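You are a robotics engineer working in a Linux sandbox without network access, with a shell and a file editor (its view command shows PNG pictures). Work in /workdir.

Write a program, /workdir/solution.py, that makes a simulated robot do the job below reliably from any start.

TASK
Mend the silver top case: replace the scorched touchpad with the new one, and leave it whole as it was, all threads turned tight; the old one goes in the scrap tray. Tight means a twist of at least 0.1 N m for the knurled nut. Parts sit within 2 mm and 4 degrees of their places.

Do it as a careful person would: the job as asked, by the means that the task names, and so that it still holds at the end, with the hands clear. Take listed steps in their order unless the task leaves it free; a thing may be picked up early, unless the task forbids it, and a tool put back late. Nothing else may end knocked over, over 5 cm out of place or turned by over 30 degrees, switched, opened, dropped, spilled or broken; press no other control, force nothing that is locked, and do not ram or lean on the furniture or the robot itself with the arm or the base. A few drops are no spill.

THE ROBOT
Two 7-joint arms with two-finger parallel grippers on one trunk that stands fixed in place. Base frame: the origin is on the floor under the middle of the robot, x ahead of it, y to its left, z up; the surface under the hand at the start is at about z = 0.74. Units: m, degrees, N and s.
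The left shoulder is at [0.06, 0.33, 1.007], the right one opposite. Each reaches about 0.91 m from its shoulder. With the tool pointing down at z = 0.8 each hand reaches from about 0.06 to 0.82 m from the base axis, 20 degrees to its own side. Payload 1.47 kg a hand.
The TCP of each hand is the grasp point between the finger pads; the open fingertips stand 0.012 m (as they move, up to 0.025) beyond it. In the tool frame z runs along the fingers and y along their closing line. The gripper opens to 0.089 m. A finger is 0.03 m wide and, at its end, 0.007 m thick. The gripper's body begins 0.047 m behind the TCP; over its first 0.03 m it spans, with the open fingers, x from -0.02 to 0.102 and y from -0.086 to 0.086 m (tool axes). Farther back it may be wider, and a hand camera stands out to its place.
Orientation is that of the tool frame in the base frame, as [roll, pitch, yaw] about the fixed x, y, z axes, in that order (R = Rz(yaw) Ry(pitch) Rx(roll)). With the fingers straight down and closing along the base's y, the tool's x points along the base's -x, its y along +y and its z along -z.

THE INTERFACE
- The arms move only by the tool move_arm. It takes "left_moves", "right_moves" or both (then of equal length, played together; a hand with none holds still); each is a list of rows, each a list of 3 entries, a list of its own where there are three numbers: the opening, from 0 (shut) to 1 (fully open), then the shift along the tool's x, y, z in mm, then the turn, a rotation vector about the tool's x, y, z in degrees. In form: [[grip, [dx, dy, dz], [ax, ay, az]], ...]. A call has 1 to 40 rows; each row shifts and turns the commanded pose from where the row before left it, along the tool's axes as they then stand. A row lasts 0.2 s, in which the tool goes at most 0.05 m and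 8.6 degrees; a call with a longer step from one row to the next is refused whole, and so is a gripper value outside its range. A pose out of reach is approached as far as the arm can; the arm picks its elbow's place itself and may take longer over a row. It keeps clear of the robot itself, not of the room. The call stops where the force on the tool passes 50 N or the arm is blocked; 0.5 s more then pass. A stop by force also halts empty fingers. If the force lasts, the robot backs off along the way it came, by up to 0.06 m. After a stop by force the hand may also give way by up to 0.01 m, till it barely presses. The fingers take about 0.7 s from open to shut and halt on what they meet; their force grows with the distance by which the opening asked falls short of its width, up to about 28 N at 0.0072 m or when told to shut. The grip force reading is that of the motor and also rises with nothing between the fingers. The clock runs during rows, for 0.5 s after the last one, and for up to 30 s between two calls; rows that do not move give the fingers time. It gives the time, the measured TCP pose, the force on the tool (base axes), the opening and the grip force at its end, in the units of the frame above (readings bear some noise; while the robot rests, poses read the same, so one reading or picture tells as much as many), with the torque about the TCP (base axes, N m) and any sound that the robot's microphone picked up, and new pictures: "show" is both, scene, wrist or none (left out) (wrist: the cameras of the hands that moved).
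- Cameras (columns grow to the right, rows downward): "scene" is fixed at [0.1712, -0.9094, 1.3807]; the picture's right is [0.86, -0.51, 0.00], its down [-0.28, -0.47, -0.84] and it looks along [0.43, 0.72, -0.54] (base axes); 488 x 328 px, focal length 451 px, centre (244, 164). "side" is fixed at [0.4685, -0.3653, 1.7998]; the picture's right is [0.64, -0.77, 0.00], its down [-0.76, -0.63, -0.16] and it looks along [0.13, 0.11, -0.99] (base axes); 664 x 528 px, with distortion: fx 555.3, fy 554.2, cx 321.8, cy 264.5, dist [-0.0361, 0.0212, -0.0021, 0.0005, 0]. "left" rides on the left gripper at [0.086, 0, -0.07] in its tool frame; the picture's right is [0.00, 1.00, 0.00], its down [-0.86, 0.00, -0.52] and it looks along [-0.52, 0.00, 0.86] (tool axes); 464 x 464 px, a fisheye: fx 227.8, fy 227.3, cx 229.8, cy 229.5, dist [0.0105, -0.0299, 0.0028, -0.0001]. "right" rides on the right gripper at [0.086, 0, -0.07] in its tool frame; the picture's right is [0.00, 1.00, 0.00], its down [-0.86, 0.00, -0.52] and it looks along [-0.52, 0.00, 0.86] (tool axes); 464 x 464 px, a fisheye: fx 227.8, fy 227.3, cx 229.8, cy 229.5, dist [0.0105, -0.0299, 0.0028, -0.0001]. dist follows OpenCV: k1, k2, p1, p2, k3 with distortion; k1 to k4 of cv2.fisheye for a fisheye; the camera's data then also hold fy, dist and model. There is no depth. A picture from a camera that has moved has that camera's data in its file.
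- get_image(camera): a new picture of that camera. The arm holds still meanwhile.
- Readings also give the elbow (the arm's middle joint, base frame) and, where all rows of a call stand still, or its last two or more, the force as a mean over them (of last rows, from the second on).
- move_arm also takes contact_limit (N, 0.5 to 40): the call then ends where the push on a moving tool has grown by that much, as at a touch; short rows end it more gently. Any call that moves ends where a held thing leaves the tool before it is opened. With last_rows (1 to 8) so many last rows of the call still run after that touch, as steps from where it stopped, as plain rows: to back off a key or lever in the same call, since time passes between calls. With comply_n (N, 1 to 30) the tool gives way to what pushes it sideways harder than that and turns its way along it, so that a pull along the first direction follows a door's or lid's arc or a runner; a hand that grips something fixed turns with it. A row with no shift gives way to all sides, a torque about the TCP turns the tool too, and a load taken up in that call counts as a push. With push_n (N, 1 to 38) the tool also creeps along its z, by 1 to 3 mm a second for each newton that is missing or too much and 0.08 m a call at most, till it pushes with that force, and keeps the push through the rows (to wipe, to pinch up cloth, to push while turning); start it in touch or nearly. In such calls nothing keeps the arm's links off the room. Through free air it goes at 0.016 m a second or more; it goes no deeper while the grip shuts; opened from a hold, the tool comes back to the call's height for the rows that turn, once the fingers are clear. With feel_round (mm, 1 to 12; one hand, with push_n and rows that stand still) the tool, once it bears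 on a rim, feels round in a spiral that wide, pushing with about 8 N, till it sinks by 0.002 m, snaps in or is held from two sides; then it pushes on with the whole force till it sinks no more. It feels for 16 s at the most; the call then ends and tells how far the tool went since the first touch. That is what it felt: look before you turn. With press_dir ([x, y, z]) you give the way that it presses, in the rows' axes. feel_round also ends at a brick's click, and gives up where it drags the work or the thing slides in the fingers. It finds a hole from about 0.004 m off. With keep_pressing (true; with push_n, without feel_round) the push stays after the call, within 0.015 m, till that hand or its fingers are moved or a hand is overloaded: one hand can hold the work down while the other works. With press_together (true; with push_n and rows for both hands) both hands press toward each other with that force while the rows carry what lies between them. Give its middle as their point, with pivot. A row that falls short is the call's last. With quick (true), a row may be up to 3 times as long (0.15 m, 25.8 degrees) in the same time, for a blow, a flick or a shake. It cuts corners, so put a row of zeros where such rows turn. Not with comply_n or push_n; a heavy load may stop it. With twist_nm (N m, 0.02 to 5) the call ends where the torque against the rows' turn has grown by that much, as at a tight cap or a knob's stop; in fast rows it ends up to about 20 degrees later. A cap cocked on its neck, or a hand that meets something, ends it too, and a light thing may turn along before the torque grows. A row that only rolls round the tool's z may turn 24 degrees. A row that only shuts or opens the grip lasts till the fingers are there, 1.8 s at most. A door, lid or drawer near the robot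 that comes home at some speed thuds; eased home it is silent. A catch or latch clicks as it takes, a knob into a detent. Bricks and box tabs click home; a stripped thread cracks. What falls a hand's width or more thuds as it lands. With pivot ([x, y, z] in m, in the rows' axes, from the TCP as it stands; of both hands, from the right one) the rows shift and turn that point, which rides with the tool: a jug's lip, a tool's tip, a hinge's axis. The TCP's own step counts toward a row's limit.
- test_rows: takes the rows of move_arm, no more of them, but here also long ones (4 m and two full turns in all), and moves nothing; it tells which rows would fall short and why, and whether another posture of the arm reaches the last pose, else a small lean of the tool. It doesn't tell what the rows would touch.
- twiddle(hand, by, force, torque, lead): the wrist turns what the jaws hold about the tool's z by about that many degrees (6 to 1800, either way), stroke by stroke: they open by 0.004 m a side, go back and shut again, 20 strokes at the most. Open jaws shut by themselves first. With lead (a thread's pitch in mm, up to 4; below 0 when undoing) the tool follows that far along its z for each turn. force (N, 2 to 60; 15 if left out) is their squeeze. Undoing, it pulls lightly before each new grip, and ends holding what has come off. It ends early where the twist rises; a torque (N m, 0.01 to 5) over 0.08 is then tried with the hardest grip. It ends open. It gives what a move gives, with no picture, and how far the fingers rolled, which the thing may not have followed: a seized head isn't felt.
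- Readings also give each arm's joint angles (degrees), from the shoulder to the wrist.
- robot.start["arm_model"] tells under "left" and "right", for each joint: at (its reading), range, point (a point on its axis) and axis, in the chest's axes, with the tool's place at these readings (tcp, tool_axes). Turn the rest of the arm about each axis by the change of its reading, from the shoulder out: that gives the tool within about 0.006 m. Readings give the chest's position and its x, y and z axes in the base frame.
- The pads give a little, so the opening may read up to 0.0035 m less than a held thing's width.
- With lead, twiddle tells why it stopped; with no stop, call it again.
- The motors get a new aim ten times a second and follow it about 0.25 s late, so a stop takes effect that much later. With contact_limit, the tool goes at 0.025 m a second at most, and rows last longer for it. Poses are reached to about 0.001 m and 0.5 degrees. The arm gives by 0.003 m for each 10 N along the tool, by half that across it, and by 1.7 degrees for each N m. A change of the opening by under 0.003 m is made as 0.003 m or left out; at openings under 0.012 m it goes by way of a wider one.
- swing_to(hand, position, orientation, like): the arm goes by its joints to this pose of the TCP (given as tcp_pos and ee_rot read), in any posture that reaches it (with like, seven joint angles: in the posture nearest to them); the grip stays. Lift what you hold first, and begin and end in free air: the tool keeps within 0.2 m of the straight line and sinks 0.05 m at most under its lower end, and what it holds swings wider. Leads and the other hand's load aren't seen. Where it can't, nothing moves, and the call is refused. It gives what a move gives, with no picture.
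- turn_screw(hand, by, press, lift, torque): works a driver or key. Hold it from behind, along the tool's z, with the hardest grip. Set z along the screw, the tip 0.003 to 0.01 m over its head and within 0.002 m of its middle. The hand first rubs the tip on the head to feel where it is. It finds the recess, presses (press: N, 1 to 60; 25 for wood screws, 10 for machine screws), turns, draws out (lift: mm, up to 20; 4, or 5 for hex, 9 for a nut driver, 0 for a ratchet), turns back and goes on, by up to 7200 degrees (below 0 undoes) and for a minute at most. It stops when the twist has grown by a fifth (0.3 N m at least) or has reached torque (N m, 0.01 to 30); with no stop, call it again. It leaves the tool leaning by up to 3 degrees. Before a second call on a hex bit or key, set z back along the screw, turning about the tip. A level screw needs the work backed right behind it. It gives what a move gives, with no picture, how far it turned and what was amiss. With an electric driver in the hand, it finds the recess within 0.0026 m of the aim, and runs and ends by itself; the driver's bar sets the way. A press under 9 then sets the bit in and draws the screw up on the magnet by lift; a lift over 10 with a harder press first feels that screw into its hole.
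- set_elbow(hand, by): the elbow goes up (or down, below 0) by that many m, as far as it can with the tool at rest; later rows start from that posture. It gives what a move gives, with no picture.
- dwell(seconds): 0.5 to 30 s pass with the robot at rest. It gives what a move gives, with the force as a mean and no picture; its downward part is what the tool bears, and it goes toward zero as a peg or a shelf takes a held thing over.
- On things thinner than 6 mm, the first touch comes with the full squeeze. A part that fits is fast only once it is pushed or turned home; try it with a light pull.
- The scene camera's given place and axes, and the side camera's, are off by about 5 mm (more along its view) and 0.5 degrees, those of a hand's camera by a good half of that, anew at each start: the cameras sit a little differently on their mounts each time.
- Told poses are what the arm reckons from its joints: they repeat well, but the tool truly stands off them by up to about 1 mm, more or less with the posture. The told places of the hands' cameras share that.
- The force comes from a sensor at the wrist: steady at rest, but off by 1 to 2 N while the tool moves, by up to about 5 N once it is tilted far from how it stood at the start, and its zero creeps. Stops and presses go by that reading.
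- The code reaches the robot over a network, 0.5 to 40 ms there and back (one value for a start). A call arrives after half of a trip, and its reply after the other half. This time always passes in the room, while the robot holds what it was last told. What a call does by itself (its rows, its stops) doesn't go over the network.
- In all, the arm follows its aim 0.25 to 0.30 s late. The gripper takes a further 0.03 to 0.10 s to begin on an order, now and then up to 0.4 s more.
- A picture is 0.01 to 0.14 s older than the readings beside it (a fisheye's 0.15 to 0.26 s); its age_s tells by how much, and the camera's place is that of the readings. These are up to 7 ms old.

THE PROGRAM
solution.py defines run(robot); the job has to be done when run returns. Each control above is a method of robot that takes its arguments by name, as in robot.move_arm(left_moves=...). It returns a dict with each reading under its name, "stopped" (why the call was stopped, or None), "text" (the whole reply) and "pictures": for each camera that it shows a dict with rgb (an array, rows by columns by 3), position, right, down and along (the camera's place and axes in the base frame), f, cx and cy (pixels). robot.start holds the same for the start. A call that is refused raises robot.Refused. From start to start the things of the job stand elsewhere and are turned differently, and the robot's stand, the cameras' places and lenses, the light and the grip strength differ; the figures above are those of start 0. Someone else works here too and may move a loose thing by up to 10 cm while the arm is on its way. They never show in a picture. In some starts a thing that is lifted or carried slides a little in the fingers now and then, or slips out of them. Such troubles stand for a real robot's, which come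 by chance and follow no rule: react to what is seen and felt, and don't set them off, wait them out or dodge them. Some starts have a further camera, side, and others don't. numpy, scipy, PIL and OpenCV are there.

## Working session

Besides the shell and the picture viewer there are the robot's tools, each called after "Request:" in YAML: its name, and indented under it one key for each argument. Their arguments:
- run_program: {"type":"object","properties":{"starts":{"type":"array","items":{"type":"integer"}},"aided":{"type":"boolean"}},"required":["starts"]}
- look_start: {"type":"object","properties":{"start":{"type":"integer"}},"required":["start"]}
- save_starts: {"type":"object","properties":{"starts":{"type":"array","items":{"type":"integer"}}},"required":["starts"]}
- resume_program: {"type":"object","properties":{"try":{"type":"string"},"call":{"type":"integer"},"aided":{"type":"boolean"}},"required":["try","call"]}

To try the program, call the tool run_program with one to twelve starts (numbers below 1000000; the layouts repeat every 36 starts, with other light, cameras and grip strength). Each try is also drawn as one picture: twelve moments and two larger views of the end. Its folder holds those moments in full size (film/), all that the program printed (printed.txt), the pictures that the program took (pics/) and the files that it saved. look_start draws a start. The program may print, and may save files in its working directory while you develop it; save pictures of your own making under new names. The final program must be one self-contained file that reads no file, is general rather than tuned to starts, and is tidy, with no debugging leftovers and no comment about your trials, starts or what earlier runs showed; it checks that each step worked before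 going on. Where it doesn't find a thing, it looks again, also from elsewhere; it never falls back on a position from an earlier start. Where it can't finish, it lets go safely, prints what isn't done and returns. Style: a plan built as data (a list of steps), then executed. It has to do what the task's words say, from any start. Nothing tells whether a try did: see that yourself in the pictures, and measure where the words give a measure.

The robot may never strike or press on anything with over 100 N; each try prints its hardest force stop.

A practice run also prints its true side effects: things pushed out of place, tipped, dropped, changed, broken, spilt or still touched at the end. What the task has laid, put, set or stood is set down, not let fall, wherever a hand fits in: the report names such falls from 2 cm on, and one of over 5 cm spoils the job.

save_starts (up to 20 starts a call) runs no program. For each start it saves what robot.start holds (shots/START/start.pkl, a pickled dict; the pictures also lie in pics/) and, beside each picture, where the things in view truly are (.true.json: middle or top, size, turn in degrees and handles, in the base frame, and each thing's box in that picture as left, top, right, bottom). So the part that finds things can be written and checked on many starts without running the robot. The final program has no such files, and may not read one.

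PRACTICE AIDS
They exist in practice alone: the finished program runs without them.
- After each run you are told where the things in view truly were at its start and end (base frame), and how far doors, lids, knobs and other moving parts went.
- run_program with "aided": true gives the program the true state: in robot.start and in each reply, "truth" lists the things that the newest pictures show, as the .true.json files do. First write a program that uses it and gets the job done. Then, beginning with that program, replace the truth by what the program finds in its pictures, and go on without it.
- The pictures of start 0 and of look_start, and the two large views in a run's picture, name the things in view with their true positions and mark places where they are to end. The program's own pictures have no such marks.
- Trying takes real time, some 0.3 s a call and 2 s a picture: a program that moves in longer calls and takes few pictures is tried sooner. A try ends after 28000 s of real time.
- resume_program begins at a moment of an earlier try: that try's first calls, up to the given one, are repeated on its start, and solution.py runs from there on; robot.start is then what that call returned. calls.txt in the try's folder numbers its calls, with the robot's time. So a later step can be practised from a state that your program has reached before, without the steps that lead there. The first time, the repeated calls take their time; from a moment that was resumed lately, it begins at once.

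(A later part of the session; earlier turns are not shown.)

```bash
cd /workdir; ls; ls dev runs; cat dev/build.sh; cat dev/ed.py; cat dev/hooks.py; cat dev/sc_lib.py; cat dev/scenario.py; cat dev/lg.sh
```

```text
__pycache__
all_truth.txt
dev
pics
runs
shots
solution.py
src
start0
dev:
__pycache__
build.sh
cam.py
crop.py
dv.py
ed.py
exp014.py
hooks.py
lg.sh
lib.py
main_v1.py
mont.py
off.py
pk.py
sc_lib.py
scenario.py
showlog.sh
vis.py

runs:
003_start0
004_start0
005_start0
006_start0
007_start0
008_start0
009_start0
010_start0
010_start15
010_start17
010_start3
010_start4
010_start7
010_start8
010_start9
011_start0
011_start4
011_start7
012_start4
013_start4
014_start12
014_start13
014_start2
014_start8
015_start2
015_start4
016_start4
017_start4
018_start4
019_start4
#!/bin/bash
# build.sh dev|final
cd /workdir
if [ "$1" = final ]; then grep -v '#DEV$' src/main.py > solution.py; else cp src/main.py solution.py; fi
python -m py_compile solution.py && wc -l solution.py
class Src:
    def __init__(self): self.s = open('/workdir/src/main.py').read()
    def sub(self, a, b):
        assert self.s.count(a) == 1, (self.s.count(a), a)
        self.s = self.s.replace(a, b)
    def span(self, a, b, new):
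        assert self.s.count(a) == 1, (self.s.count(a), a)
        i = self.s.index(a); j = self.s.index(b, i + 1)
        self.s = self.s[:i] + new + self.s[j:]
    def save(self): open('/workdir/src/main.py', 'w').write(self.s)
import numpy as np, pickle, os, sys
from scipy.spatial.transform import Rotation
np.set_printoptions(precision=3, suppress=True, linewidth=200)
LOG=None; JOB=None; N=0; shot=None; STEP=''
def log(*a):
    global LOG
    if LOG is None: LOG=open('log.txt','w')
    t=JOB.hand.reply['time'] if JOB else 0
    print('%6.1f'%t,*a,file=LOG,flush=True)
def six(T): return '['+' '.join('%.2f'%x for x in np.r_[T[:3,3]*1000,Rotation.from_matrix(T[:3,:3]).as_rotvec(degrees=True)])+']'
def extra(r): return ' | '.join(l for l in r['text'].split('\n') if not l.startswith(('left_','right_','chest','time','left j','right j')))[:300]
def moved(h,rows,guards,miss):
    r=h.reply; e=extra(r); F=np.array(h.read('ft_force'))
    if r['stopped'] or e or np.linalg.norm(F)>4: log('        mv',len(rows),guards,'F',F,'T',h.read('ft_torque'),'w',h.width,'z',h.read('tcp_pos')[2],'j7',h.wrist,e[:160])
def saw(job,picture,camera,tool):
    global N; N+=1
    pickle.dump(dict(pic=picture,camera=camera@job.correction,tool=tool,w=job.hand.width,gains=job.gains,truth=shot.get('truth'),case=job.case,table=job.table,step=STEP,in_hand=job.in_hand if job.held else None),open('v%03d.pkl'%N,'wb'))
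    log('     look',N,'j7',job.hand.wrist)
def found(job,part):
    key=part.name.split()[-1] if 'pad' not in part.name else part.name
    T=[(t['centre'],t['yaw'],t['tilt']) for t in (shot.get('truth') or []) if 'centre' in t and key in t['name']]
    log('   FOUND',part.name,six(part.frame),'in case',six(np.linalg.inv(job.case)@part.frame),T,'lean',round(part.lean))
def step(job,name,attempt):
    global STEP; STEP=name
    log('STEP',name,attempt)
    pickle.dump(dict(case=job.case,tray=job.tray,table=job.table,gains=job.gains,correction=job.correction,mounts=job.mounts,frames={k:p.frame for k,p in job.parts.items()}),open('s%06.1f.pkl'%job.hand.reply['time'],'wb'))
def begin(g,job):
    global JOB; JOB=job
    if os.path.exists('/workdir/dev/scenario.py'):
        ns=dict(g); exec(open('/workdir/dev/scenario.py').read(),ns); return ns['scenario'](g,job)
import pickle
def restore(job, run, n):
    d = pickle.load(open(f'/workdir/runs/{run}/v{n:03d}.pkl','rb'))
    job.case, job.table, job.gains = d['case'], d['table'], d['gains']
    job.correction = between(told_camera(d['pic']), d['camera'])
    job.mounts = [between(d['tool'], told_camera(d['pic']))]*10
def restore_state(job, f):
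    d = pickle.load(open(f,'rb'))
    for k, fr in d.pop('frames').items(): job.parts[k].frame = fr
    job.__dict__.update(d)
def step(name): return next(s for s in PLAN if s.name == name)
def tr(job, key):
    r = job.robot.get_image(camera='right')
    return [(t['name'], (np.array(t['centre']) - place_of(job.case)).round(3).tolist(), t['yaw'], t['tilt'], t['foot_top_z']) for t in r.get('truth') or [] if 'centre' in t and key in t['name']]
def drop(job, part, x, y, h, key):
    job.hover_over(part); job.take(part); job.lift_to(max(h*MM, CARRY_HEIGHT))
    job.carry(job.case @ pose(mm(x, y, h)))
    job.hand.jaws(part.width + 8*MM)
    job.recover()
    D.log('DROPPED', part.name, x, y, h, tr(job, key))
exec(open('/workdir/dev/sc_lib.py').read())
def scenario(g, job):
    restore_state(job, '/workdir/runs/017_start4/s0451.8.pkl')
    P = job.parts; h = job.hand; R = job.robot
    nut = P['right nut']
    g['ATTEMPTS'] = 4
    ok = perform(job, step('start the right nut on its stud'))
    D.log('RESULT', ok, tr(job, 'nut')[-1:])
    if not ok: return True
    g['ATTEMPTS'] = 2
    ok = perform(job, step('tighten the right nut'))
    D.log('RESULT', ok, tr(job, 'nut')[-1:])
    if not ok: return True
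    job.pinch(nut)
    def feel(tag):
        h.reply = R.dwell(seconds=0.5)
        D.log(tag, 'j7', h.wrist, 'T', h.read('ft_torque'), tr(job, 'nut')[-1][2:4], D.extra(h.reply))
    feel('rest')
    for a in [1]*6 + [2]*5 + [-2]*3 + [-4]*6:
        h.roll(a); feel('roll %d' % a)
    return True
#!/bin/bash
# lg.sh rundir from to
grep -v "  look \|shows" $1/log.txt | awk -v a=${2:-0} -v b=${3:-99999} '$1>=a && $1<=b' | sed "s/stopped in row/row/; s/(right hand): //; s/the push on the tool has grown/push/; s/; the commanded pose is now the measured one//; s/{'contact_limit': /{cl /; s/the held thing left the tool.*/LEFT/" | tr -s ' ' | cut -c1-${4:-210}
```

```bash
cd /workdir; sed -n 1,420p src/main.py
```

```text
"""Replaces the scorched touchpad of the silver top case with the new one.

The right hand does the work and sees with its own camera. Parts are found by their colours and then
measured by fitting their outlines to the picture. A step of the plan looks at its part and works on it
till it sees its goal reached, so it also carries on from a part that has slipped or been moved.
"""
import math
from contextlib import suppress
from dataclasses import dataclass, replace
from functools import partial
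from itertools import accumulate
from typing import Callable

import cv2
import numpy as np
from scipy.spatial.transform import Rotation
import sys; sys.path.insert(0, '/workdir/dev'); import hooks as D  #DEV

MM = 0.001


class Trouble(Exception):
    """Something went wrong that another attempt may mend."""


# ------------------------------------------------------------------ poses (4 x 4; m and degrees)

def mm(*values):
    return np.array(values, float) * MM


def pose(xyz=(0, 0, 0), turn=(0, 0, 0)):
    """A pose from a shift and a rotation vector."""
    out = np.eye(4)
    out[:3, :3] = Rotation.from_rotvec(np.array(turn, float), degrees=True).as_matrix()
    out[:3, 3] = xyz
    return out


def level(xyz=(0, 0, 0), heading=0.0):
    return pose(xyz, (0, 0, heading))


def downward(xyz=(0, 0, 0), heading=0.0):
    """The tool pointing down. At heading 0 it closes along y and has its camera toward -x."""
    return level(xyz, heading) @ np.diag([-1.0, 1.0, -1.0, 1.0])


def raised(frame, height):
    return pose((0, 0, height)) @ frame


def apply(frame, points):
    return np.asarray(points, float) @ frame[:3, :3].T + frame[:3, 3]


def between(a, b):
    """Pose b as seen from pose a."""
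    return np.linalg.inv(a) @ b


def place_of(frame):
    return frame[:3, 3]


def turn_of(frame):
    return Rotation.from_matrix(frame[:3, :3]).as_rotvec(degrees=True)


def heading_of(frame):
    return math.degrees(math.atan2(-frame[0, 1], frame[1, 1]))


def tilt_of(frame):
    return math.degrees(math.acos(min(abs(frame[2, 2]), 1.0)))


def apart(a, b):
    """The level distance between two poses."""
    return float(np.linalg.norm((place_of(a) - place_of(b))[:2]))


def wrap(angle, period=360.0):
    return (angle + period / 2) % period - period / 2


def squared(frame, model, symmetry):
    """The frame, turned by a multiple of that angle so that it comes closest to the model's heading."""
    off = wrap(heading_of(model) - heading_of(frame))
    return frame @ level(heading=off - wrap(off, symmetry))


def nearest_on(path, frame):
    """The pose on a straight path that lies nearest to the frame."""
    nearest = min(path, key=lambda point: np.linalg.norm(place_of(point) - place_of(frame)))
    way = place_of(path[-1]) - place_of(path[0])
    return pose(way * (way @ (place_of(frame) - place_of(nearest))) / (way @ way + 1e-12)) @ nearest


# ------------------------------------------------------------------ the hand

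FULL_OPENING = 0.0888
SHOULDER = np.array([0.06, -0.33, 1.007])
WRIST_LIMIT = 155.0
MOST_ROWS = 40


def finger_reach(opening):
    """How far the fingertips stand beyond the TCP."""
    return MM * float(np.interp(opening / MM, [0, 12, 26, 34, 45, 58, 70, 89],
                                [24.4, 25.2, 25.2, 24.8, 23.9, 21.6, 18.9, 12.4]))


def in_reach(tool):
    shoulder = apply(np.linalg.inv(tool), SHOULDER)
    return math.hypot(math.hypot(*shoulder[:2]) - 0.076, shoulder[2] + 0.247) < 0.636


def leaned_into_reach(tool):
    """The tool pose, leaned outward about the fingertips no more than the arm needs to get there and above."""
    tips = pose(apply(tool, (0, 0, finger_reach(0))))
    axis = np.cross(place_of(tool) - SHOULDER, (0, 0, 1))
    for lean in range(31):
        leaned = tips @ pose(turn=lean * axis / np.linalg.norm(axis)) @ between(tips, tool)
        if in_reach(leaned) and in_reach(raised(leaned, 0.035)):
            return leaned
    raise Trouble("the place is out of reach")


class Hand:
    """One arm and its gripper. Keeps track of the commanded pose, from which the robot's rows count."""

    def __init__(self, robot, side):
        self.robot, self.side, self.reply = robot, side, robot.start
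        self.aim = self.pose
        self.opening = self.width
        self.held_width = 0.0

    def read(self, name):
        return self.reply[f"{self.side}_{name}"]

    @property
    def pose(self):
        out = pose(self.read("tcp_pos"))
        out[:3, :3] = Rotation.from_euler("xyz", self.read("ee_rot"), degrees=True).as_matrix()
        return out

    @property
    def width(self):
        return self.read("width")

    @property
    def wrist(self):
        return self.read("joint angles")[6]

    def wrist_at(self, target):
        """About where the last joint will stand at the target."""
        bearings = [math.degrees(math.atan2(*(place_of(p) - SHOULDER)[1::-1])) for p in (self.aim, target)]
        return wrap(self.wrist + 1.2 * (bearings[1] - bearings[0]) - heading_of(target) + heading_of(self.aim))

    def play(self, steps, **guards):
        """Runs steps, each a pose relative to the one before. Tells whether a guard ended them."""
        grip = min(self.opening / FULL_OPENING, 1.0)
        for first in range(0, len(steps), MOST_ROWS):
            batch = steps[first:first + MOST_ROWS]
            rows = [[grip, (place_of(step) / MM).tolist(), turn_of(step).tolist()] for step in batch]
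            self.reply = self.robot.move_arm(**{f"{self.side}_moves": rows}, **guards)
            stopped, path = self.reply["stopped"], list(accumulate([self.aim, *batch], np.matmul))
            miss = between(path[-1], self.pose)
            D.moved(self, rows, guards, miss)  #DEV
            short = np.linalg.norm(place_of(miss)) > 10 * MM or np.linalg.norm(turn_of(miss)) > 3
            if stopped and "row's line" in stopped:
                self.aim = nearest_on(path, self.pose)
            else:
                self.aim = self.pose if stopped or short else path[-1]
            if self.width < self.held_width - 4 * MM:
                self.held_width = 0.0
                raise Trouble("the part slipped out of the fingers")
            if stopped and guards:
                return True
            if stopped or short:
                raise Trouble(stopped or "the arm fell short of its aim")
        return False

    def move(self, target, stride=0.04, spin=None, **guards):
        """Goes straight to the target; spin is the turn about the vertical that it makes on the way."""
        start = self.aim
        spin = wrap(heading_of(target) - heading_of(start)) if spin is None else spin
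        shift = place_of(target) - place_of(start)
        lean = turn_of(target @ np.linalg.inv(level(heading=spin) @ start))
        count = math.ceil(max(np.linalg.norm(shift) / stride, (abs(spin) + np.linalg.norm(lean)) / 8.4, 1))
        path = [pose(place_of(start) + t * shift, t * lean) @ level(heading=t * spin) @ pose(turn=turn_of(start))
                for t in np.linspace(0, 1, count + 1)]
        return self.play([between(a, b) for a, b in zip(path, path[1:])], **guards)

    def travel(self, target):
        """Moves through free air, turning that way round which keeps the last joint within its range.
        Small errors add up along the rows, so the aim is then corrected by the measured place."""
        unturned = pose(place_of(target), turn_of(self.aim))
        drift = wrap(self.wrist_at(unturned) - self.wrist)
        self.move(target, spin=self.wrist + drift - self.wrist_at(target))
        miss = place_of(self.pose) - place_of(target)
        if np.linalg.norm(miss) > 0.9 * MM:
            D.log('      drift', (miss / MM).round(2))  #DEV
            self.aim = pose(0.7 * miss) @ self.aim

    def lift(self, height, **options):
        return self.move(raised(self.aim, height), **options)

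    def feel_down(self, depth, force=2.0):
        """Sinks slowly; tells whether it touched."""
        return self.lift(-depth, stride=MM, contact_limit=force)

    def roll(self, angle, **guards):
        """Turns about the tool's axis; a positive angle tightens a nut."""
        count = max(math.ceil(abs(angle) / 23.9), 1)
        return self.play([level(heading=angle / count)] * count, **guards)

    def jaws(self, opening):
        self.opening, self.held_width = opening, 0.0
        self.play([np.eye(4)])

    def grasp(self, width):
        """Shuts the fingers on something of that width."""
        self.jaws(0.0)
        if abs(self.width - width) > 2.5 * MM:
            raise Trouble(f"the fingers shut to {self.width / MM:.1f} mm, not {width / MM:.0f} mm")
        self.held_width = width

    def twist_tight(self, pitch, torque):
        """Tightens a nut by the robot's own strokes; tells whether the torque was reached."""
        self.held_width = 0.0
        self.reply = self.robot.twiddle(hand=self.side, by=720, lead=pitch / MM, force=20, torque=torque)
        self.aim, self.opening = self.pose, self.width
        D.log('twiddle', self.reply['stopped'], D.extra(self.reply), D.six(self.pose))  #DEV
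        return "torque asked for" in (self.reply["stopped"] or "")

    def picture(self):
        self.reply = self.robot.dwell(seconds=0.5)
        D.shot = self.robot.get_image(camera=self.side); return D.shot["pictures"][self.side]  #DEV
        return self.robot.get_image(camera=self.side)["pictures"][self.side]


# ------------------------------------------------------------------ pictures

def ramp(value, low, high):
    return np.clip((value - low) / (high - low), 0, 1)


def told_camera(picture):
    out = np.eye(4)
    out[:3] = np.column_stack([picture[key] for key in ("right", "down", "along", "position")])
    return out


class View:
    """A fisheye picture of the hand's camera, split into layers, with the poses of the camera and the tool."""

    def __init__(self, picture, camera, tool, opening, gains):
        self.lens, self.camera, self.tool = picture, camera, tool
        rgb = cv2.GaussianBlur((picture["rgb"] * gains).astype(np.float32), (0, 0), 0.7)
        r, g, b = cv2.split(rgb)
        top = rgb.max(axis=2) + 10
        self.layers = {
            "r": r, "g": g, "b": b,
            "light": (r + g + b) / 3,
            "green": g - (r + b) / 2,
            "gold": (r + g) / 2 - b,
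            "is green": ramp((g - np.maximum(r, b)) / top, 0.03, 0.12),
            "is gold": ramp((g - b) / top, 0.15, 0.3) * ramp((r - g) / top, -0.08, -0.02),
            "is red": ramp((r - g) / top, 0.4, 0.5) * ramp((g - b) / top, 0.25, 0.15),
            "seen": self.clear_of_gripper(r.shape, opening),
        }

    def clear_of_gripper(self, shape, opening):
        down, right = (np.indices(shape) - np.reshape([self.lens["cy"], self.lens["cx"]], (2, 1, 1))) / self.lens["f"]
        clear = ((np.hypot(right, down) < 1) & (down < 0.35)).astype(np.float32)
        tip = finger_reach(opening) + 1.5 * MM
        for side in (-1, 1):
            corners = [(x, side * (opening / 2 + y), z) for x in (-0.017, 0.017)
                       for z, thickness in ((tip, 0.009), (tip - 0.05, 0.016)) for y in (-1.5 * MM, thickness)]
            pixels = self.project(apply(self.tool, corners)).round().astype(np.int32)
            cv2.fillConvexPoly(clear, cv2.convexHull(pixels), 0)
        return clear

    def project(self, points, camera=None):
        local = apply(np.linalg.inv(self.camera if camera is None else camera), points)
        radius = np.hypot(local[..., 0], local[..., 1]) + 1e-12
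        angle = np.minimum(np.arctan2(radius, local[..., 2]), 1.5)
        scale = angle * np.polyval([*self.lens["dist"][::-1], 1], angle ** 2) / radius
        return local[..., :2] * scale[..., None] * (self.lens["f"], self.lens["fy"]) + (self.lens["cx"], self.lens["cy"])

    def read(self, layer, pixels):
        columns, rows = (np.atleast_2d(pixels[..., axis]).astype(np.float32) for axis in (0, 1))
        return cv2.remap(self.layers[layer], columns, rows, cv2.INTER_LINEAR).reshape(pixels.shape[:-1])

    def mean(self, layer, points):
        """A layer's mean over those of the points that are in sight; nan if few are."""
        pixels = self.project(points)
        seen = self.read("seen", pixels) > 0.99
        return float(self.read(layer, pixels)[seen].mean()) if seen.mean() > 0.25 else math.nan

    def blob(self, layer, point):
        """The pixels of the sizeable patch of a colour that lies nearest to a point."""
        count, labels, sizes, centres = cv2.connectedComponentsWithStats((self.layers[layer] > 0.5).astype(np.uint8))
        patches = [label for label in range(1, count) if sizes[label, cv2.CC_STAT_AREA] > 100]
        nearest = min(patches, key=lambda label: np.linalg.norm(centres[label] - self.project(point)), default=0)
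        return np.argwhere(labels == nearest)[:, ::-1]


class Overhead:
    """A view redrawn as seen from above, for a level square round a point."""

    def __init__(self, view, middle, half, step):
        self.view, self.step = view, step
        ticks = np.arange(-half, half, step)
        self.points = np.stack([*np.meshgrid(ticks, ticks), np.zeros((len(ticks),) * 2)], -1) + middle
        self.pixels = view.project(self.points)
        self.seen = self.layer("seen")

    def layer(self, name):
        return self.view.read(name, self.pixels)

    def peaks(self, response, least, spacing, count):
        size = 2 * round(spacing / self.step) + 1
        crests = (response >= cv2.dilate(response, np.ones((size, size), np.uint8))) & (response > least)
        return sorted(zip(*np.nonzero(crests)), key=lambda cell: -response[cell])[:count]

    def shapes(self, layer, half_x, half_y, least, rounded=False):
        """Level poses at which a box or a disc is filled with a colour that ends at its outline, the best first."""
        margin = 0.4 * half_x
        cells = math.ceil((math.hypot(half_x, half_y) + margin) / self.step)
        x, y = np.meshgrid(*[np.arange(-cells, cells + 1) * self.step] * 2)
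        colour = (self.layer(layer) - 0.2) * self.seen
        headings, responses = [0] if rounded else range(-90, 90, 5), []
        for angle in np.radians(headings):
            u, v = x * math.cos(angle) + y * math.sin(angle), y * math.cos(angle) - x * math.sin(angle)
            beyond = np.hypot(u, v) - half_x if rounded else np.maximum(np.abs(u) - half_x, np.abs(v) - half_y)
            inner, rim = beyond < 0, (beyond >= 0) & (beyond < margin)
            responses.append(cv2.filter2D(colour, -1, ((1.0 * inner - rim) / inner.sum()).astype(np.float32)))
        best, which = np.max(responses, 0), np.argmax(responses, 0)
        return [level(self.points[cell], headings[which[cell]]) for cell in self.peaks(best, least, half_x, 6)]


# ------------------------------------------------------------------ fitting outlines

# How far a fit may plausibly move a part: mm along its x, y, z and degrees about them.
FREE = (20, 20, 20, 15, 15, 15)
UNROLLED = (20, 20, 20, 15, 0, 15)
UPRIGHT = (20, 20, 20, 0, 0, 0)
SLIDING = (20, 20, 0, 0, 0, 0)


@dataclass
class Outline:
    """Points on an edge of a part, each with the direction in which a layer of the picture falls off."""
    points: np.ndarray
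    falling: np.ndarray
    layer: str
    reach: float


def circle(middle, radius, layer, count, hollow=False):
    angles = np.arange(count) * 2 * math.pi / count
    outward = np.column_stack([np.cos(angles), np.sin(angles), np.zeros(count)])
    return Outline(middle + radius * outward, -outward if hollow else outward, layer, 0.8 * radius)


def rectangle(middle, half_x, half_y, layer, spacing, hollow=False):
    def ticks(half):
        return np.linspace(spacing - half, half - spacing, round(2 * half / spacing) - 1)
    sides = [((sign * half_x, y, 0), (sign, 0, 0)) for sign in (-1, 1) for y in ticks(half_y)]
    ends = [((x, sign * half_y, 0), (0, sign, 0)) for sign in (-1, 1) for x in ticks(half_x)]
    points, outward = np.array(sides + ends, float).transpose(1, 0, 2)
    return Outline(middle + points, -outward if hollow else outward, layer, half_x / 2)


def patch(middle, half_x, half_y):
    return np.array([middle + (x * half_x, y * half_y, 0) for x in np.linspace(-1, 1, 5) for y in np.linspace(-1, 1, 5)])


class Trace:
    """Where a picture shows the edges of a part's outlines, sought across each of their points."""

    def __init__(self, view, outlines, frame, reach):
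        self.view = view
        columns = [self.seek(outline, frame, min(reach, outline.reach)) for outline in outlines]
        self.pixels, self.normals, self.found, self.in_sight = (np.concatenate(column) for column in zip(*columns))
        self.points = np.concatenate([outline.points for outline in outlines])
        self.owners = np.concatenate([[i] * len(outline.points) for i, outline in enumerate(outlines)])

    def seek(self, outline, frame, reach):
        view = self.view
        points, falling = apply(frame, outline.points), outline.falling @ frame[:3, :3].T
        pixels = view.project(points)
        along = view.project(points + MM * np.cross(frame[:3, 2], falling)) - pixels
        along /= np.linalg.norm(along, axis=1, keepdims=True) + 1e-9
        normals = view.project(points + MM * falling) - pixels
        normals -= along * (normals * along).sum(1, keepdims=True)
        pixels_per_mm = np.linalg.norm(normals, axis=1, keepdims=True) + 1e-9
        normals /= pixels_per_mm
        span = np.clip(pixels_per_mm * reach / MM, 1.5, 30)
        offsets = np.arange(-2 * math.ceil(span.max()) - 2, 2 * math.ceil(span.max()) + 3) / 2
        line = pixels[:, None] + offsets[:, None] * normals[:, None]
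        profile = sum(view.read(outline.layer, line + shift * along[:, None]) for shift in (-0.7, 0, 0.7)) / 3
        fall = (profile[:, :-2] - profile[:, 2:]) / (view.read("light", line).mean(1, keepdims=True) + 20)
        offsets = offsets[1:-1]
        usable = (np.abs(offsets) <= span) & (view.read("seen", line[:, 1:-1]) > 0.99)
        best = np.argmax((fall * usable * (1 - 0.4 * np.abs(offsets) / span))[:, 1:-1], 1) + 1
        each = np.arange(len(best))
        before, peak, after = (fall[each, best + k] for k in (-1, 0, 1))
        shift = offsets[best] + 0.25 * np.clip((before - after) / np.minimum(before - 2 * peak + after, -1e-6), -2, 2)
        in_sight = view.read("seen", pixels) > 0.99
        return pixels + shift[:, None] * normals, normals, in_sight & usable[each, best] & (peak > 0.025), in_sight

    def errors(self, frame, camera=None):
        """The distances, in pixels, of the edges found from the outlines of a part at that pose."""
        misses = self.view.project(apply(frame, self.points), camera) - self.pixels
        return (misses * self.normals).sum(1)[self.found]
```

```bash
cd /workdir; sed -n 420,820p src/main.py
```

```text
def nudge(values):
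    return pose(values[:3] * MM, values[3:6])


def solve(errors_at, values, spread, tolerance):
    """Gauss-Newton steps that pay little heed to errors beyond the tolerance."""
    stiffness = (0.5 / (np.array(spread) + 1e-4)) ** 2
    for _ in range(5):
        errors = errors_at(values)
        slopes = np.column_stack([(errors_at(values + step) - errors) / 0.01 for step in 0.01 * np.eye(len(values))])
        weighted = slopes.T / (1 + (errors / tolerance) ** 2) ** 2
        values = values - np.linalg.solve(weighted @ slopes + np.diag(stiffness), weighted @ errors + stiffness * values)
    return values


def fit(views, outlines, guess, spread, reach):
    """Moves a part from the guess till its outlines lie on the pictures' edges, seeking them within the reach."""
    values = np.zeros(6)
    for width in np.geomspace(reach, MM, 4):
        traces = [Trace(view, outlines, guess @ nudge(values), width) for view in views]
        values = solve(lambda v: np.concatenate([trace.errors(guess @ nudge(v)) for trace in traces]),
                       values, spread, 1.2 * width / MM)
    return guess @ nudge(values)


def agreement(view, outlines, frame):
    """For each outline, the share of its points in sight that lie on an edge of the picture."""
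    trace = Trace(view, outlines, frame, MM)
    hits, in_sight, total = (np.bincount(owners, minlength=len(outlines)) for owners in (
        trace.owners[trace.found][np.abs(trace.errors(frame)) < 1], trace.owners[trace.in_sight], trace.owners))
    return hits / np.maximum(in_sight, total / 3)


# ------------------------------------------------------------------ the things
# A part's frame is at the middle of its underside, with y along its length. The case's frame is on its
# floor midway between the studs, with x toward the keyboard. Seated parts are turned as the case is.

TABLE_HEIGHT = 0.74
FLOOR_ABOVE_TABLE = 7 * MM
STUD_Y, STUD_TOP = 70 * MM, 12 * MM
GUIDE_TOP, COLLAR_TOP, NUT_SEAT, THREAD_TOP = mm(3, 4, 5.5, 10.5)
LANE_X = 41 * MM
TRAY_HALF, TRAY_FLOOR, TRAY_RIM = mm(55, 80), 4 * MM, 24 * MM
THREAD_PITCH = 0.8 * MM
STROKE_LEAD = THREAD_PITCH * 2 * WRIST_LIMIT / 360
TIGHT_TORQUE = 0.17

COLLAR = [circle(np.array([0, 0, COLLAR_TOP]), 4.75 * MM, "gold", 32)]
NUT_HOLE = circle(mm(0, 0, 11), 2.1 * MM, "gold", 12, hollow=True)
NUT = [circle(mm(0, 0, 11), 8.7 * MM, "gold", 24), NUT_HOLE]
NUT_BODY = np.vstack([circle(mm(0, 0, z), 9 * MM, "gold", 24).points for z in (-5, 5)])
BRACKET = [circle(mm(0, y, 2.1), 1.5 * MM, "light", 8, hollow=True) for y in range(-40, 41, 16)]
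BOARD = rectangle(mm(0, 0, 4), 29 * MM, 50 * MM, "green", 3 * MM)
CONNECTOR = rectangle(mm(11, 0, 12), 7 * MM, 12 * MM, "light", 2 * MM)
LABEL = patch(mm(14, -31, 4), 4 * MM, 11 * MM)


def spot_nuts(view, middle, half):
    discs = Overhead(view, middle + mm(0, 0, 5.5), half, MM).shapes("is gold", 9.5 * MM, 9.5 * MM, 0.3, rounded=True)
    discs.sort(key=lambda disc: apart(disc, pose(middle)))
    return [fit([view], NUT, raised(disc, -5.5 * MM), SLIDING, 3 * MM) for disc in discs]


def fit_tilted_nut(views, guess):
    """The pose of a nut's middle, tilted any way, by its silhouettes; None if they aren't those of a nut."""
    middle = apply(guess, mm(0, 0, 5.5))
    bearings = circle(np.zeros(3), 1, "gold", 16).points
    extents = [(view.blob("is gold", middle) @ bearings[:, :2].T).max(0) + 0.9 for view in views]

    def errors(frame):
        corners = [view.project(apply(frame, NUT_BODY)) for view in views]
        return np.concatenate([(pixels @ bearings[:, :2].T).max(0) - extent for pixels, extent in zip(corners, extents)])

    def refined(start):
        return start @ nudge(solve(lambda v: errors(start @ nudge(v)), np.zeros(6), (20, 20, 20, 40, 40, 0), 10))

    best = min((refined(refined(pose(middle, 50 * axis))) for axis in bearings[::2]), key=lambda f: np.abs(errors(f)).mean())
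    D.log('      body', D.six(best), round(tilt_of(best)), np.abs(errors(best)).mean().round(2))  #DEV
    return best if np.abs(errors(best)).mean() < 1.2 else None


def spot_brackets(view, middle, half):
    """Finds rows of six evenly spaced dark dots."""
    overhead = Overhead(view, middle, half, 0.6 * MM)
    light = np.log(cv2.GaussianBlur(overhead.layer("light"), (0, 0), 1) + 10)
    ring = cv2.circle(np.zeros((15, 15), np.uint8), (7, 7), 6, 1)
    contrast = (cv2.erode(light, ring) - light) * overhead.seen
    cells = overhead.peaks(contrast, 0.12, 3 * MM, 80)
    dots, strengths = np.array([overhead.points[cell] for cell in cells]), np.array([contrast[cell] for cell in cells])
    eye, rows = place_of(view.camera), []
    for index, first in enumerate(dots):
        for last in dots[:index]:
            length = np.linalg.norm(last - first)
            gaps = np.linalg.norm(np.linspace(first, last, 6)[:, None] - dots, axis=2)
            if 0.065 < length < 0.1 and gaps.min(1).max() < 2 * MM:
                centre = eye + ((first + last) / 2 - eye) * 0.08 / length - mm(0, 0, 2.1)
                heading = math.degrees(math.atan2(first[0] - last[0], last[1] - first[1]))
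                rows.append((strengths[gaps.argmin(1)].min(), level(centre, wrap(heading, 180))))
    rows.sort(key=lambda row: -row[0])
    return [fit([view], BRACKET, frame, UNROLLED, 1.5 * MM) for _, frame in rows[:3]]


def spot_pads(view, middle, half, faulty):
    """Finds touchpads that do, or do not, bear the red label."""
    found = []
    for board in Overhead(view, middle + mm(0, 0, 4), half, 2 * MM).shapes("is green", 29 * MM, 50 * MM, 0.2):
        board = fit([view], [BOARD], raised(board, -4 * MM), FREE, 8 * MM)
        for flip in (0, 180):
            frame = fit([view], [BOARD, CONNECTOR], board @ level(heading=flip), FREE, 2.5 * MM)
            red = view.mean("is red", apply(frame, LABEL))
            if red > 0.2 if faulty else red < 0.1:
                found.append(frame)
    return found


def spot_trays(view, middle, half):
    rim = Overhead(view, middle + (0, 0, 0.7 * TRAY_RIM), half, 3 * MM).shapes("is red", *TRAY_HALF, 0.25)
    return [raised(frame, -0.7 * TRAY_RIM) for frame in rim]


def spot_case(view, middle, half):
    """The case's frame, roughly, from two nuts with the green board beside them."""
    nuts = spot_nuts(view, middle + (0, 0, NUT_SEAT), half)
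    for right in nuts:
        for left in nuts:
            if abs(apart(left, right) - 2 * STUD_Y) < 10 * MM:
                case = frame_of_studs(place_of(right), place_of(left), middle[2])
                if view.mean("is green", apply(case, patch(mm(30, -5, 4), 12 * MM, 42 * MM))) > 0.2:
                    return case
    return None


def frame_of_studs(right, left, height):
    return level((*(right + left)[:2] / 2, height), math.degrees(math.atan2(right[0] - left[0], left[1] - right[1])))


def adjust_camera(views, frames, guess):
    """The turn and shift of the camera on its mount that make the views of the seated bracket agree, and the
    bracket's pose. Its height is the guess's. Leaves the views corrected."""
    holes = [replace(NUT_HOLE, points=NUT_HOLE.points + (0, y, NUT_SEAT - COLLAR_TOP)) for y in (-STUD_Y, STUD_Y)]
    told, values = [view.camera for view in views], np.zeros(12)
    traces = [Trace(view, BRACKET, frame, MM) for view, frame in zip(views, frames)]
    for tolerance in (20, 2, 1, 0.7):
        values = solve(lambda v: np.concatenate([trace.errors(guess @ nudge(v[6:]), camera @ nudge(v))
                                                 for trace, camera in zip(traces, told)]),
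                       values, (3, 3, 3, 0.3, 0.3, 0.3, 20, 20, 0, 0, 0, 15), tolerance)
        for view, camera in zip(views, told):
            view.camera = camera @ nudge(values)
        traces = [Trace(view, BRACKET + holes, guess @ nudge(values[6:]), MM) for view in views]
    D.log('   calib', values.round(2), D.six(guess @ nudge(values[6:])), [float(np.sqrt(np.mean(t.errors(guess @ nudge(values[6:])) ** 2)).round(2)) for t in traces])  #DEV
    return nudge(values), guess @ nudge(values[6:])


@dataclass
class Part:
    """A loose part: how it is seen, held and placed, and what is known of it."""
    name: str
    kind: str
    spot: Callable          # (view, middle, half) -> poses where it may be
    outlines: list
    spread: tuple           # how a fit may move it where it lies
    held_outlines: list     # those that the fingers leave in sight
    held_spread: tuple      # how it may slide between the fingers
    symmetry: float         # a turn after which it looks the same
    heights: tuple          # from which it can be made out
    stand_off: float        # how far ahead of the fingers it is best seen
    width: float            # between the fingers
    grips: list             # poses of the fingertips in the part's frame, the better first
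    depth: float            # how far the fingertips reach below the top of what they hold
    corners: np.ndarray     # of its underside
    seat: np.ndarray        # its place in the case
    lip: float              # the height above its seat at which it meets the studs or the guides
    rest: np.ndarray        # where on the case it can wait
    frame: np.ndarray = None
    lean: float = 0.0       # of a nut that isn't on its face; its frame stays level, with y along the lean
    grip: np.ndarray = None
    misses: int = 0
    tight: bool = False

    def shows_in(self, view, frame):
        shares = agreement(view, self.outlines, frame)
        D.log('      shows', self.name, D.six(frame), shares.round(2))  #DEV
        return shares.min() > 0.5 and shares.mean() > 0.7

    def measure(self, views, guess):
        """Its pose and lean, fitted to the views or to the last one alone; None if they don't show it."""
        for first in range(len(views)):
            frame = fit(views[first:], self.outlines, guess, self.spread, 3 * MM)
            if self.shows_in(views[-1], frame):
                return frame, 0.0
        if self.kind == "nut" and (body := fit_tilted_nut(views, guess)) is not None:
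            x, y, _ = body[:3, 2]
            foot = (*place_of(body)[:2], apply(body, NUT_BODY)[:, 2].min())
            return level(foot, wrap(math.degrees(math.atan2(-x, y)), 180)), tilt_of(body)
        return None

    def lowest(self, frame):
        return apply(frame, self.corners)[:, 2].min()

    def offsets(self, frame, place):
        """How far the part's corners stand aside from a place at most, and how high each is above it."""
        off = apply(between(place, frame), self.corners) - self.corners
        return np.abs(off[:, :2]).max(), off[:, 2]

    def is_at(self, place, sideways, height):
        aside, above = self.offsets(self.frame, place)
        D.log('   is_at', self.name, round(aside / MM, 2), (above / MM).round(2))  #DEV
        return aside < sideways and above.max() < height and self.lean < 15

    def in_fingers(self, tool):
        """Its pose in the tool's frame once the fingers have shut on it and so turned it square to them.
        A nut on its side counts as level when the hand has tipped it far enough to drop onto its face."""
        tips = between(tool, self.frame @ self.grip)
        pitch = turn_of(tips)[1] - (50 if self.lean > 55 else 0)
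        return pose(place_of(tips) * (1, 0, 1), (0, pitch, 0)) @ np.linalg.inv(self.grip)


def underside(half_x, half_y):
    return np.array([mm(x, y, 0) for x in (-half_x, half_x) for y in (-half_y, half_y)])


def make_nut(name, side):
    return Part(name, "nut", spot_nuts, NUT, UPRIGHT, NUT, SLIDING, symmetry=1, heights=(0.11,), stand_off=0.065,
                width=18 * MM, grips=[downward(mm(0, 0, 3.3), heading) for heading in (-90, 90, 180, 0, -135, 135)],
                depth=7.7 * MM, corners=np.zeros((1, 3)), seat=level((0, side * STUD_Y, NUT_SEAT)),
                lip=STUD_TOP - NUT_SEAT, rest=level(mm(0, side * 115, 0)))


def make_bracket(name):
    return Part(name, "bracket", spot_brackets, BRACKET, UNROLLED, BRACKET, UNROLLED,
                symmetry=180, heights=(0.11,), stand_off=0.02,
                width=22 * MM, grips=[downward(mm(0, -29, 3.2), -90), downward(mm(0, 29, 3.2), 90)],
                depth=6.8 * MM, corners=underside(0, 70), seat=level((0, 0, COLLAR_TOP)),
                lip=STUD_TOP - COLLAR_TOP, rest=level(mm(88, 0, 3)))


def make_pad(name, faulty):
    return Part(name, "pad", partial(spot_pads, faulty=faulty), [BOARD, CONNECTOR], FREE, [BOARD], UNROLLED,
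                symmetry=360, heights=(0.2, 0.11), stand_off=0.035,
                width=14 * MM, grips=[downward(mm(11, 0, 5.5), heading) for heading in (-90, 90)],
                depth=6.5 * MM, corners=underside(29, 50), seat=level(mm(16, 0, 0)),
                lip=GUIDE_TOP, rest=level((LANE_X, 0, GUIDE_TOP)))


# ------------------------------------------------------------------ seeing and handling

SEARCH_X, SEARCH_Y = (0.3, 0.75), (-0.75, 0.12)
CLEARANCE = 3.5 * MM
CARRY_HEIGHT = STUD_TOP + CLEARANCE
SEATING_SHIFTS = [(0, 0), (0, 0), (0.5, 0), (-0.5, 0), (0, 0.6), (0, -0.6)]


class Worker:
    """The right hand with its camera, and what it has learnt of the table."""

    def __init__(self, robot):
        self.robot, self.hand = robot, Hand(robot, "right")
        parts = [make_nut("right nut", -1), make_nut("left nut", 1), make_bracket("bracket"),
                 make_pad("scorched touchpad", faulty=True), make_pad("new touchpad", faulty=False)]
        self.parts = {part.name: part for part in parts}
        self.nuts = [part for part in parts if part.kind == "nut"]
        self.case = self.tray = None
        self.table = TABLE_HEIGHT
        self.held = self.in_hand = None
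        self.gains, self.correction, self.mounts = np.ones(3), np.eye(4), []

    def look(self):
        """A view from where the hand is. The camera's told pose is steadier than the tool's, so both come from it."""
        picture = self.hand.picture()
        camera = told_camera(picture)
        self.mounts.append(between(self.hand.pose, camera))
        tool = camera @ np.linalg.inv(np.mean(self.mounts, axis=0))
        D.saw(self, picture, camera, tool)  #DEV
        return View(picture, camera @ self.correction, tool, self.hand.width, self.gains)

    def fly(self, target):
        """Takes the empty hand to the target, above everything on the table."""
        rise = self.table + 0.062 - self.hand.aim[2, 3]
        if rise > MM:
            self.hand.lift(rise)
        self.hand.travel(target)

    def look_from(self, tool):
        self.fly(leaned_into_reach(tool))
        return self.look()

    def sweep(self, near, heights):
        """Views of the table from each height, those closest to a pose first; with the square that each covers."""
        for height in heights:
            spacing = 1.3 * height
            xs, ys = (np.arange(low + spacing / 2, high, spacing) for low, high in (SEARCH_X, SEARCH_Y))
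            places = sorted((pose((x, y, 0)) for x in xs for y in ys), key=lambda place: apart(place, near))
            for place, heading in [(near, -90), *((place, 180) for place in (near, *places))]:
                middle = np.array([*place_of(place)[:2], self.table + FLOOR_ABOVE_TABLE])
                tool = downward(middle + (0, 0, height), heading) @ pose((-0.04, 0, 0))
                if in_reach(tool) and abs(self.hand.wrist_at(tool)) < WRIST_LIMIT:
                    with suppress(Trouble):
                        self.fly(tool)
                    yield self.look(), middle, height + 0.08

    def recognise(self, part, view, middle, half):
        """Seeks the part in a view; if it is there, notes its pose."""
        twins = [other.frame for other in self.parts.values()
                 if other is not part and other.kind == part.kind and other.frame is not None]
        for guess in part.spot(view, middle, half):
            if measured := part.measure([view], guess):
                frame, _ = measured
                plausible = -0.012 < frame[2, 3] - self.table < 0.04 and tilt_of(frame) < 50
                if plausible and all(apart(frame, twin) > 10 * MM for twin in twins):
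                    part.frame = squared(frame, self.case, part.symmetry)
                    return True
        return False

    def grips_for(self, part):
        """The grips that the wrist can take, with those that came to nothing put last."""
        grips = [grip for grip in part.grips if abs(self.hand.wrist_at(part.frame @ grip)) < WRIST_LIMIT]
        first = part.misses // 2 % len(grips)
        return grips[first:] + grips[:first]

    def look_closely(self, part, grip):
        """A view of the place where the part was last; None if it isn't about there."""
        over = downward(apply(part.frame, place_of(grip)), heading_of(part.frame @ grip))
        view = self.look_from(over @ pose((-part.stand_off, 0, -0.075)))
        return view if self.recognise(part, view, place_of(part.frame), 0.12) else None

    def find(self, part):
        """Finds the part, first where it was last, then all over the table. Gives a close view of it."""
        for grip in [] if part.frame is None else self.grips_for(part)[:2]:
            if view := self.look_closely(part, grip):
                return view
        near = self.case @ pose((0, -0.28, 0)) if part.frame is None else part.frame
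        for sight in self.sweep(near, part.heights):
            if self.recognise(part, *sight) and (view := self.look_closely(part, self.grips_for(part)[0])):
                return view
        raise Trouble(f"the {part.name} is nowhere to be seen")

    def find_tray(self):
        near = self.case @ pose((0.1, 0.25, 0)) if self.tray is None else self.tray
        for view, middle, half in self.sweep(near, (0.2,)):
            if trays := spot_trays(view, np.array([*middle[:2], self.table]), half):
                self.tray = squared(trays[0], self.case, 180)
                D.log('   tray', D.six(self.tray))  #DEV
                return
        raise Trouble("the scrap tray is nowhere to be seen")

    def measure_case(self):
        """The case has play in its jig: measures it anew by the collars of the bare studs, seen from straight above."""
        studs = []
        for nut in self.nuts:
            collar = self.case @ pose(place_of(nut.seat) * (1, 1, 0))
            view = self.look_from(collar @ downward((0, 0, 0.056), -90) @ pose((-0.086, 0, 0)))
            collar = fit([view], COLLAR, collar, SLIDING, 3 * MM)
            D.log('   collar', D.six(collar), agreement(view, COLLAR, collar))  #DEV
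            if agreement(view, COLLAR, collar)[0] > 0.5:
                studs.append(place_of(collar))
        if len(studs) == 2 and abs(np.linalg.norm(studs[1] - studs[0]) - 2 * STUD_Y) < 1.5 * MM:
            self.case = frame_of_studs(*studs, self.case[2, 3])
            D.log('   case', D.six(self.case), np.linalg.norm(studs[1] - studs[0]))  #DEV

    def tool_to_grip(self, part):
        return leaned_into_reach(part.frame @ part.grip @ pose((0, 0, -finger_reach(part.width))))

    def hover_over(self, part):
        """Finds the part, chooses a grip, puts the open fingers over it and measures it again from there."""
        first = self.find(part)
        part.grip = self.grips_for(part)[0]
        self.fly(raised(self.tool_to_grip(part), 0.03))
        self.hand.jaws(part.width + 8 * MM)
        measured = part.measure([first, self.look()], part.frame)
        if not measured or np.linalg.norm(place_of(between(part.frame, measured[0]))) > 15 * MM:
            raise Trouble(f"the {part.name} isn't where it just was")
        part.frame, part.lean = measured
        part.grip = self.grips_for(part)[0]
        D.found(self, part)  #DEV

    def pinch(self, part):
        """Lowers the hovering fingers round the part and shuts them. Gives its pose in the tool's frame."""
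        part.misses += 1
        tool = self.tool_to_grip(part)
        self.hand.travel(tool @ pose((0, 0, -part.depth - 5 * MM)))
        if self.hand.move(tool, stride=2 * MM, contact_limit=3):
            if np.linalg.norm(place_of(between(tool, self.hand.aim))) > part.depth - 3 * MM:
                raise Trouble(f"the fingers don't get down beside the {part.name}")
            self.hand.lift(0.5 * MM)
        self.hand.grasp(part.width)
        part.misses = 0
        return part.in_fingers(self.hand.aim)

    def take(self, part):
        self.in_hand, self.held = self.pinch(part), part

    def held_frame(self):
        return self.hand.aim @ self.in_hand

    def lift_to(self, height):
        """Lifts the held part straight up till all of it is that far above the case's floor."""
        rise = self.case[2, 3] + height - self.held.lowest(self.held_frame())
        if rise > 0 and self.hand.lift(rise, stride=3 * MM, contact_limit=8):
            raise Trouble(f"the {self.held.name} doesn't come free")
```

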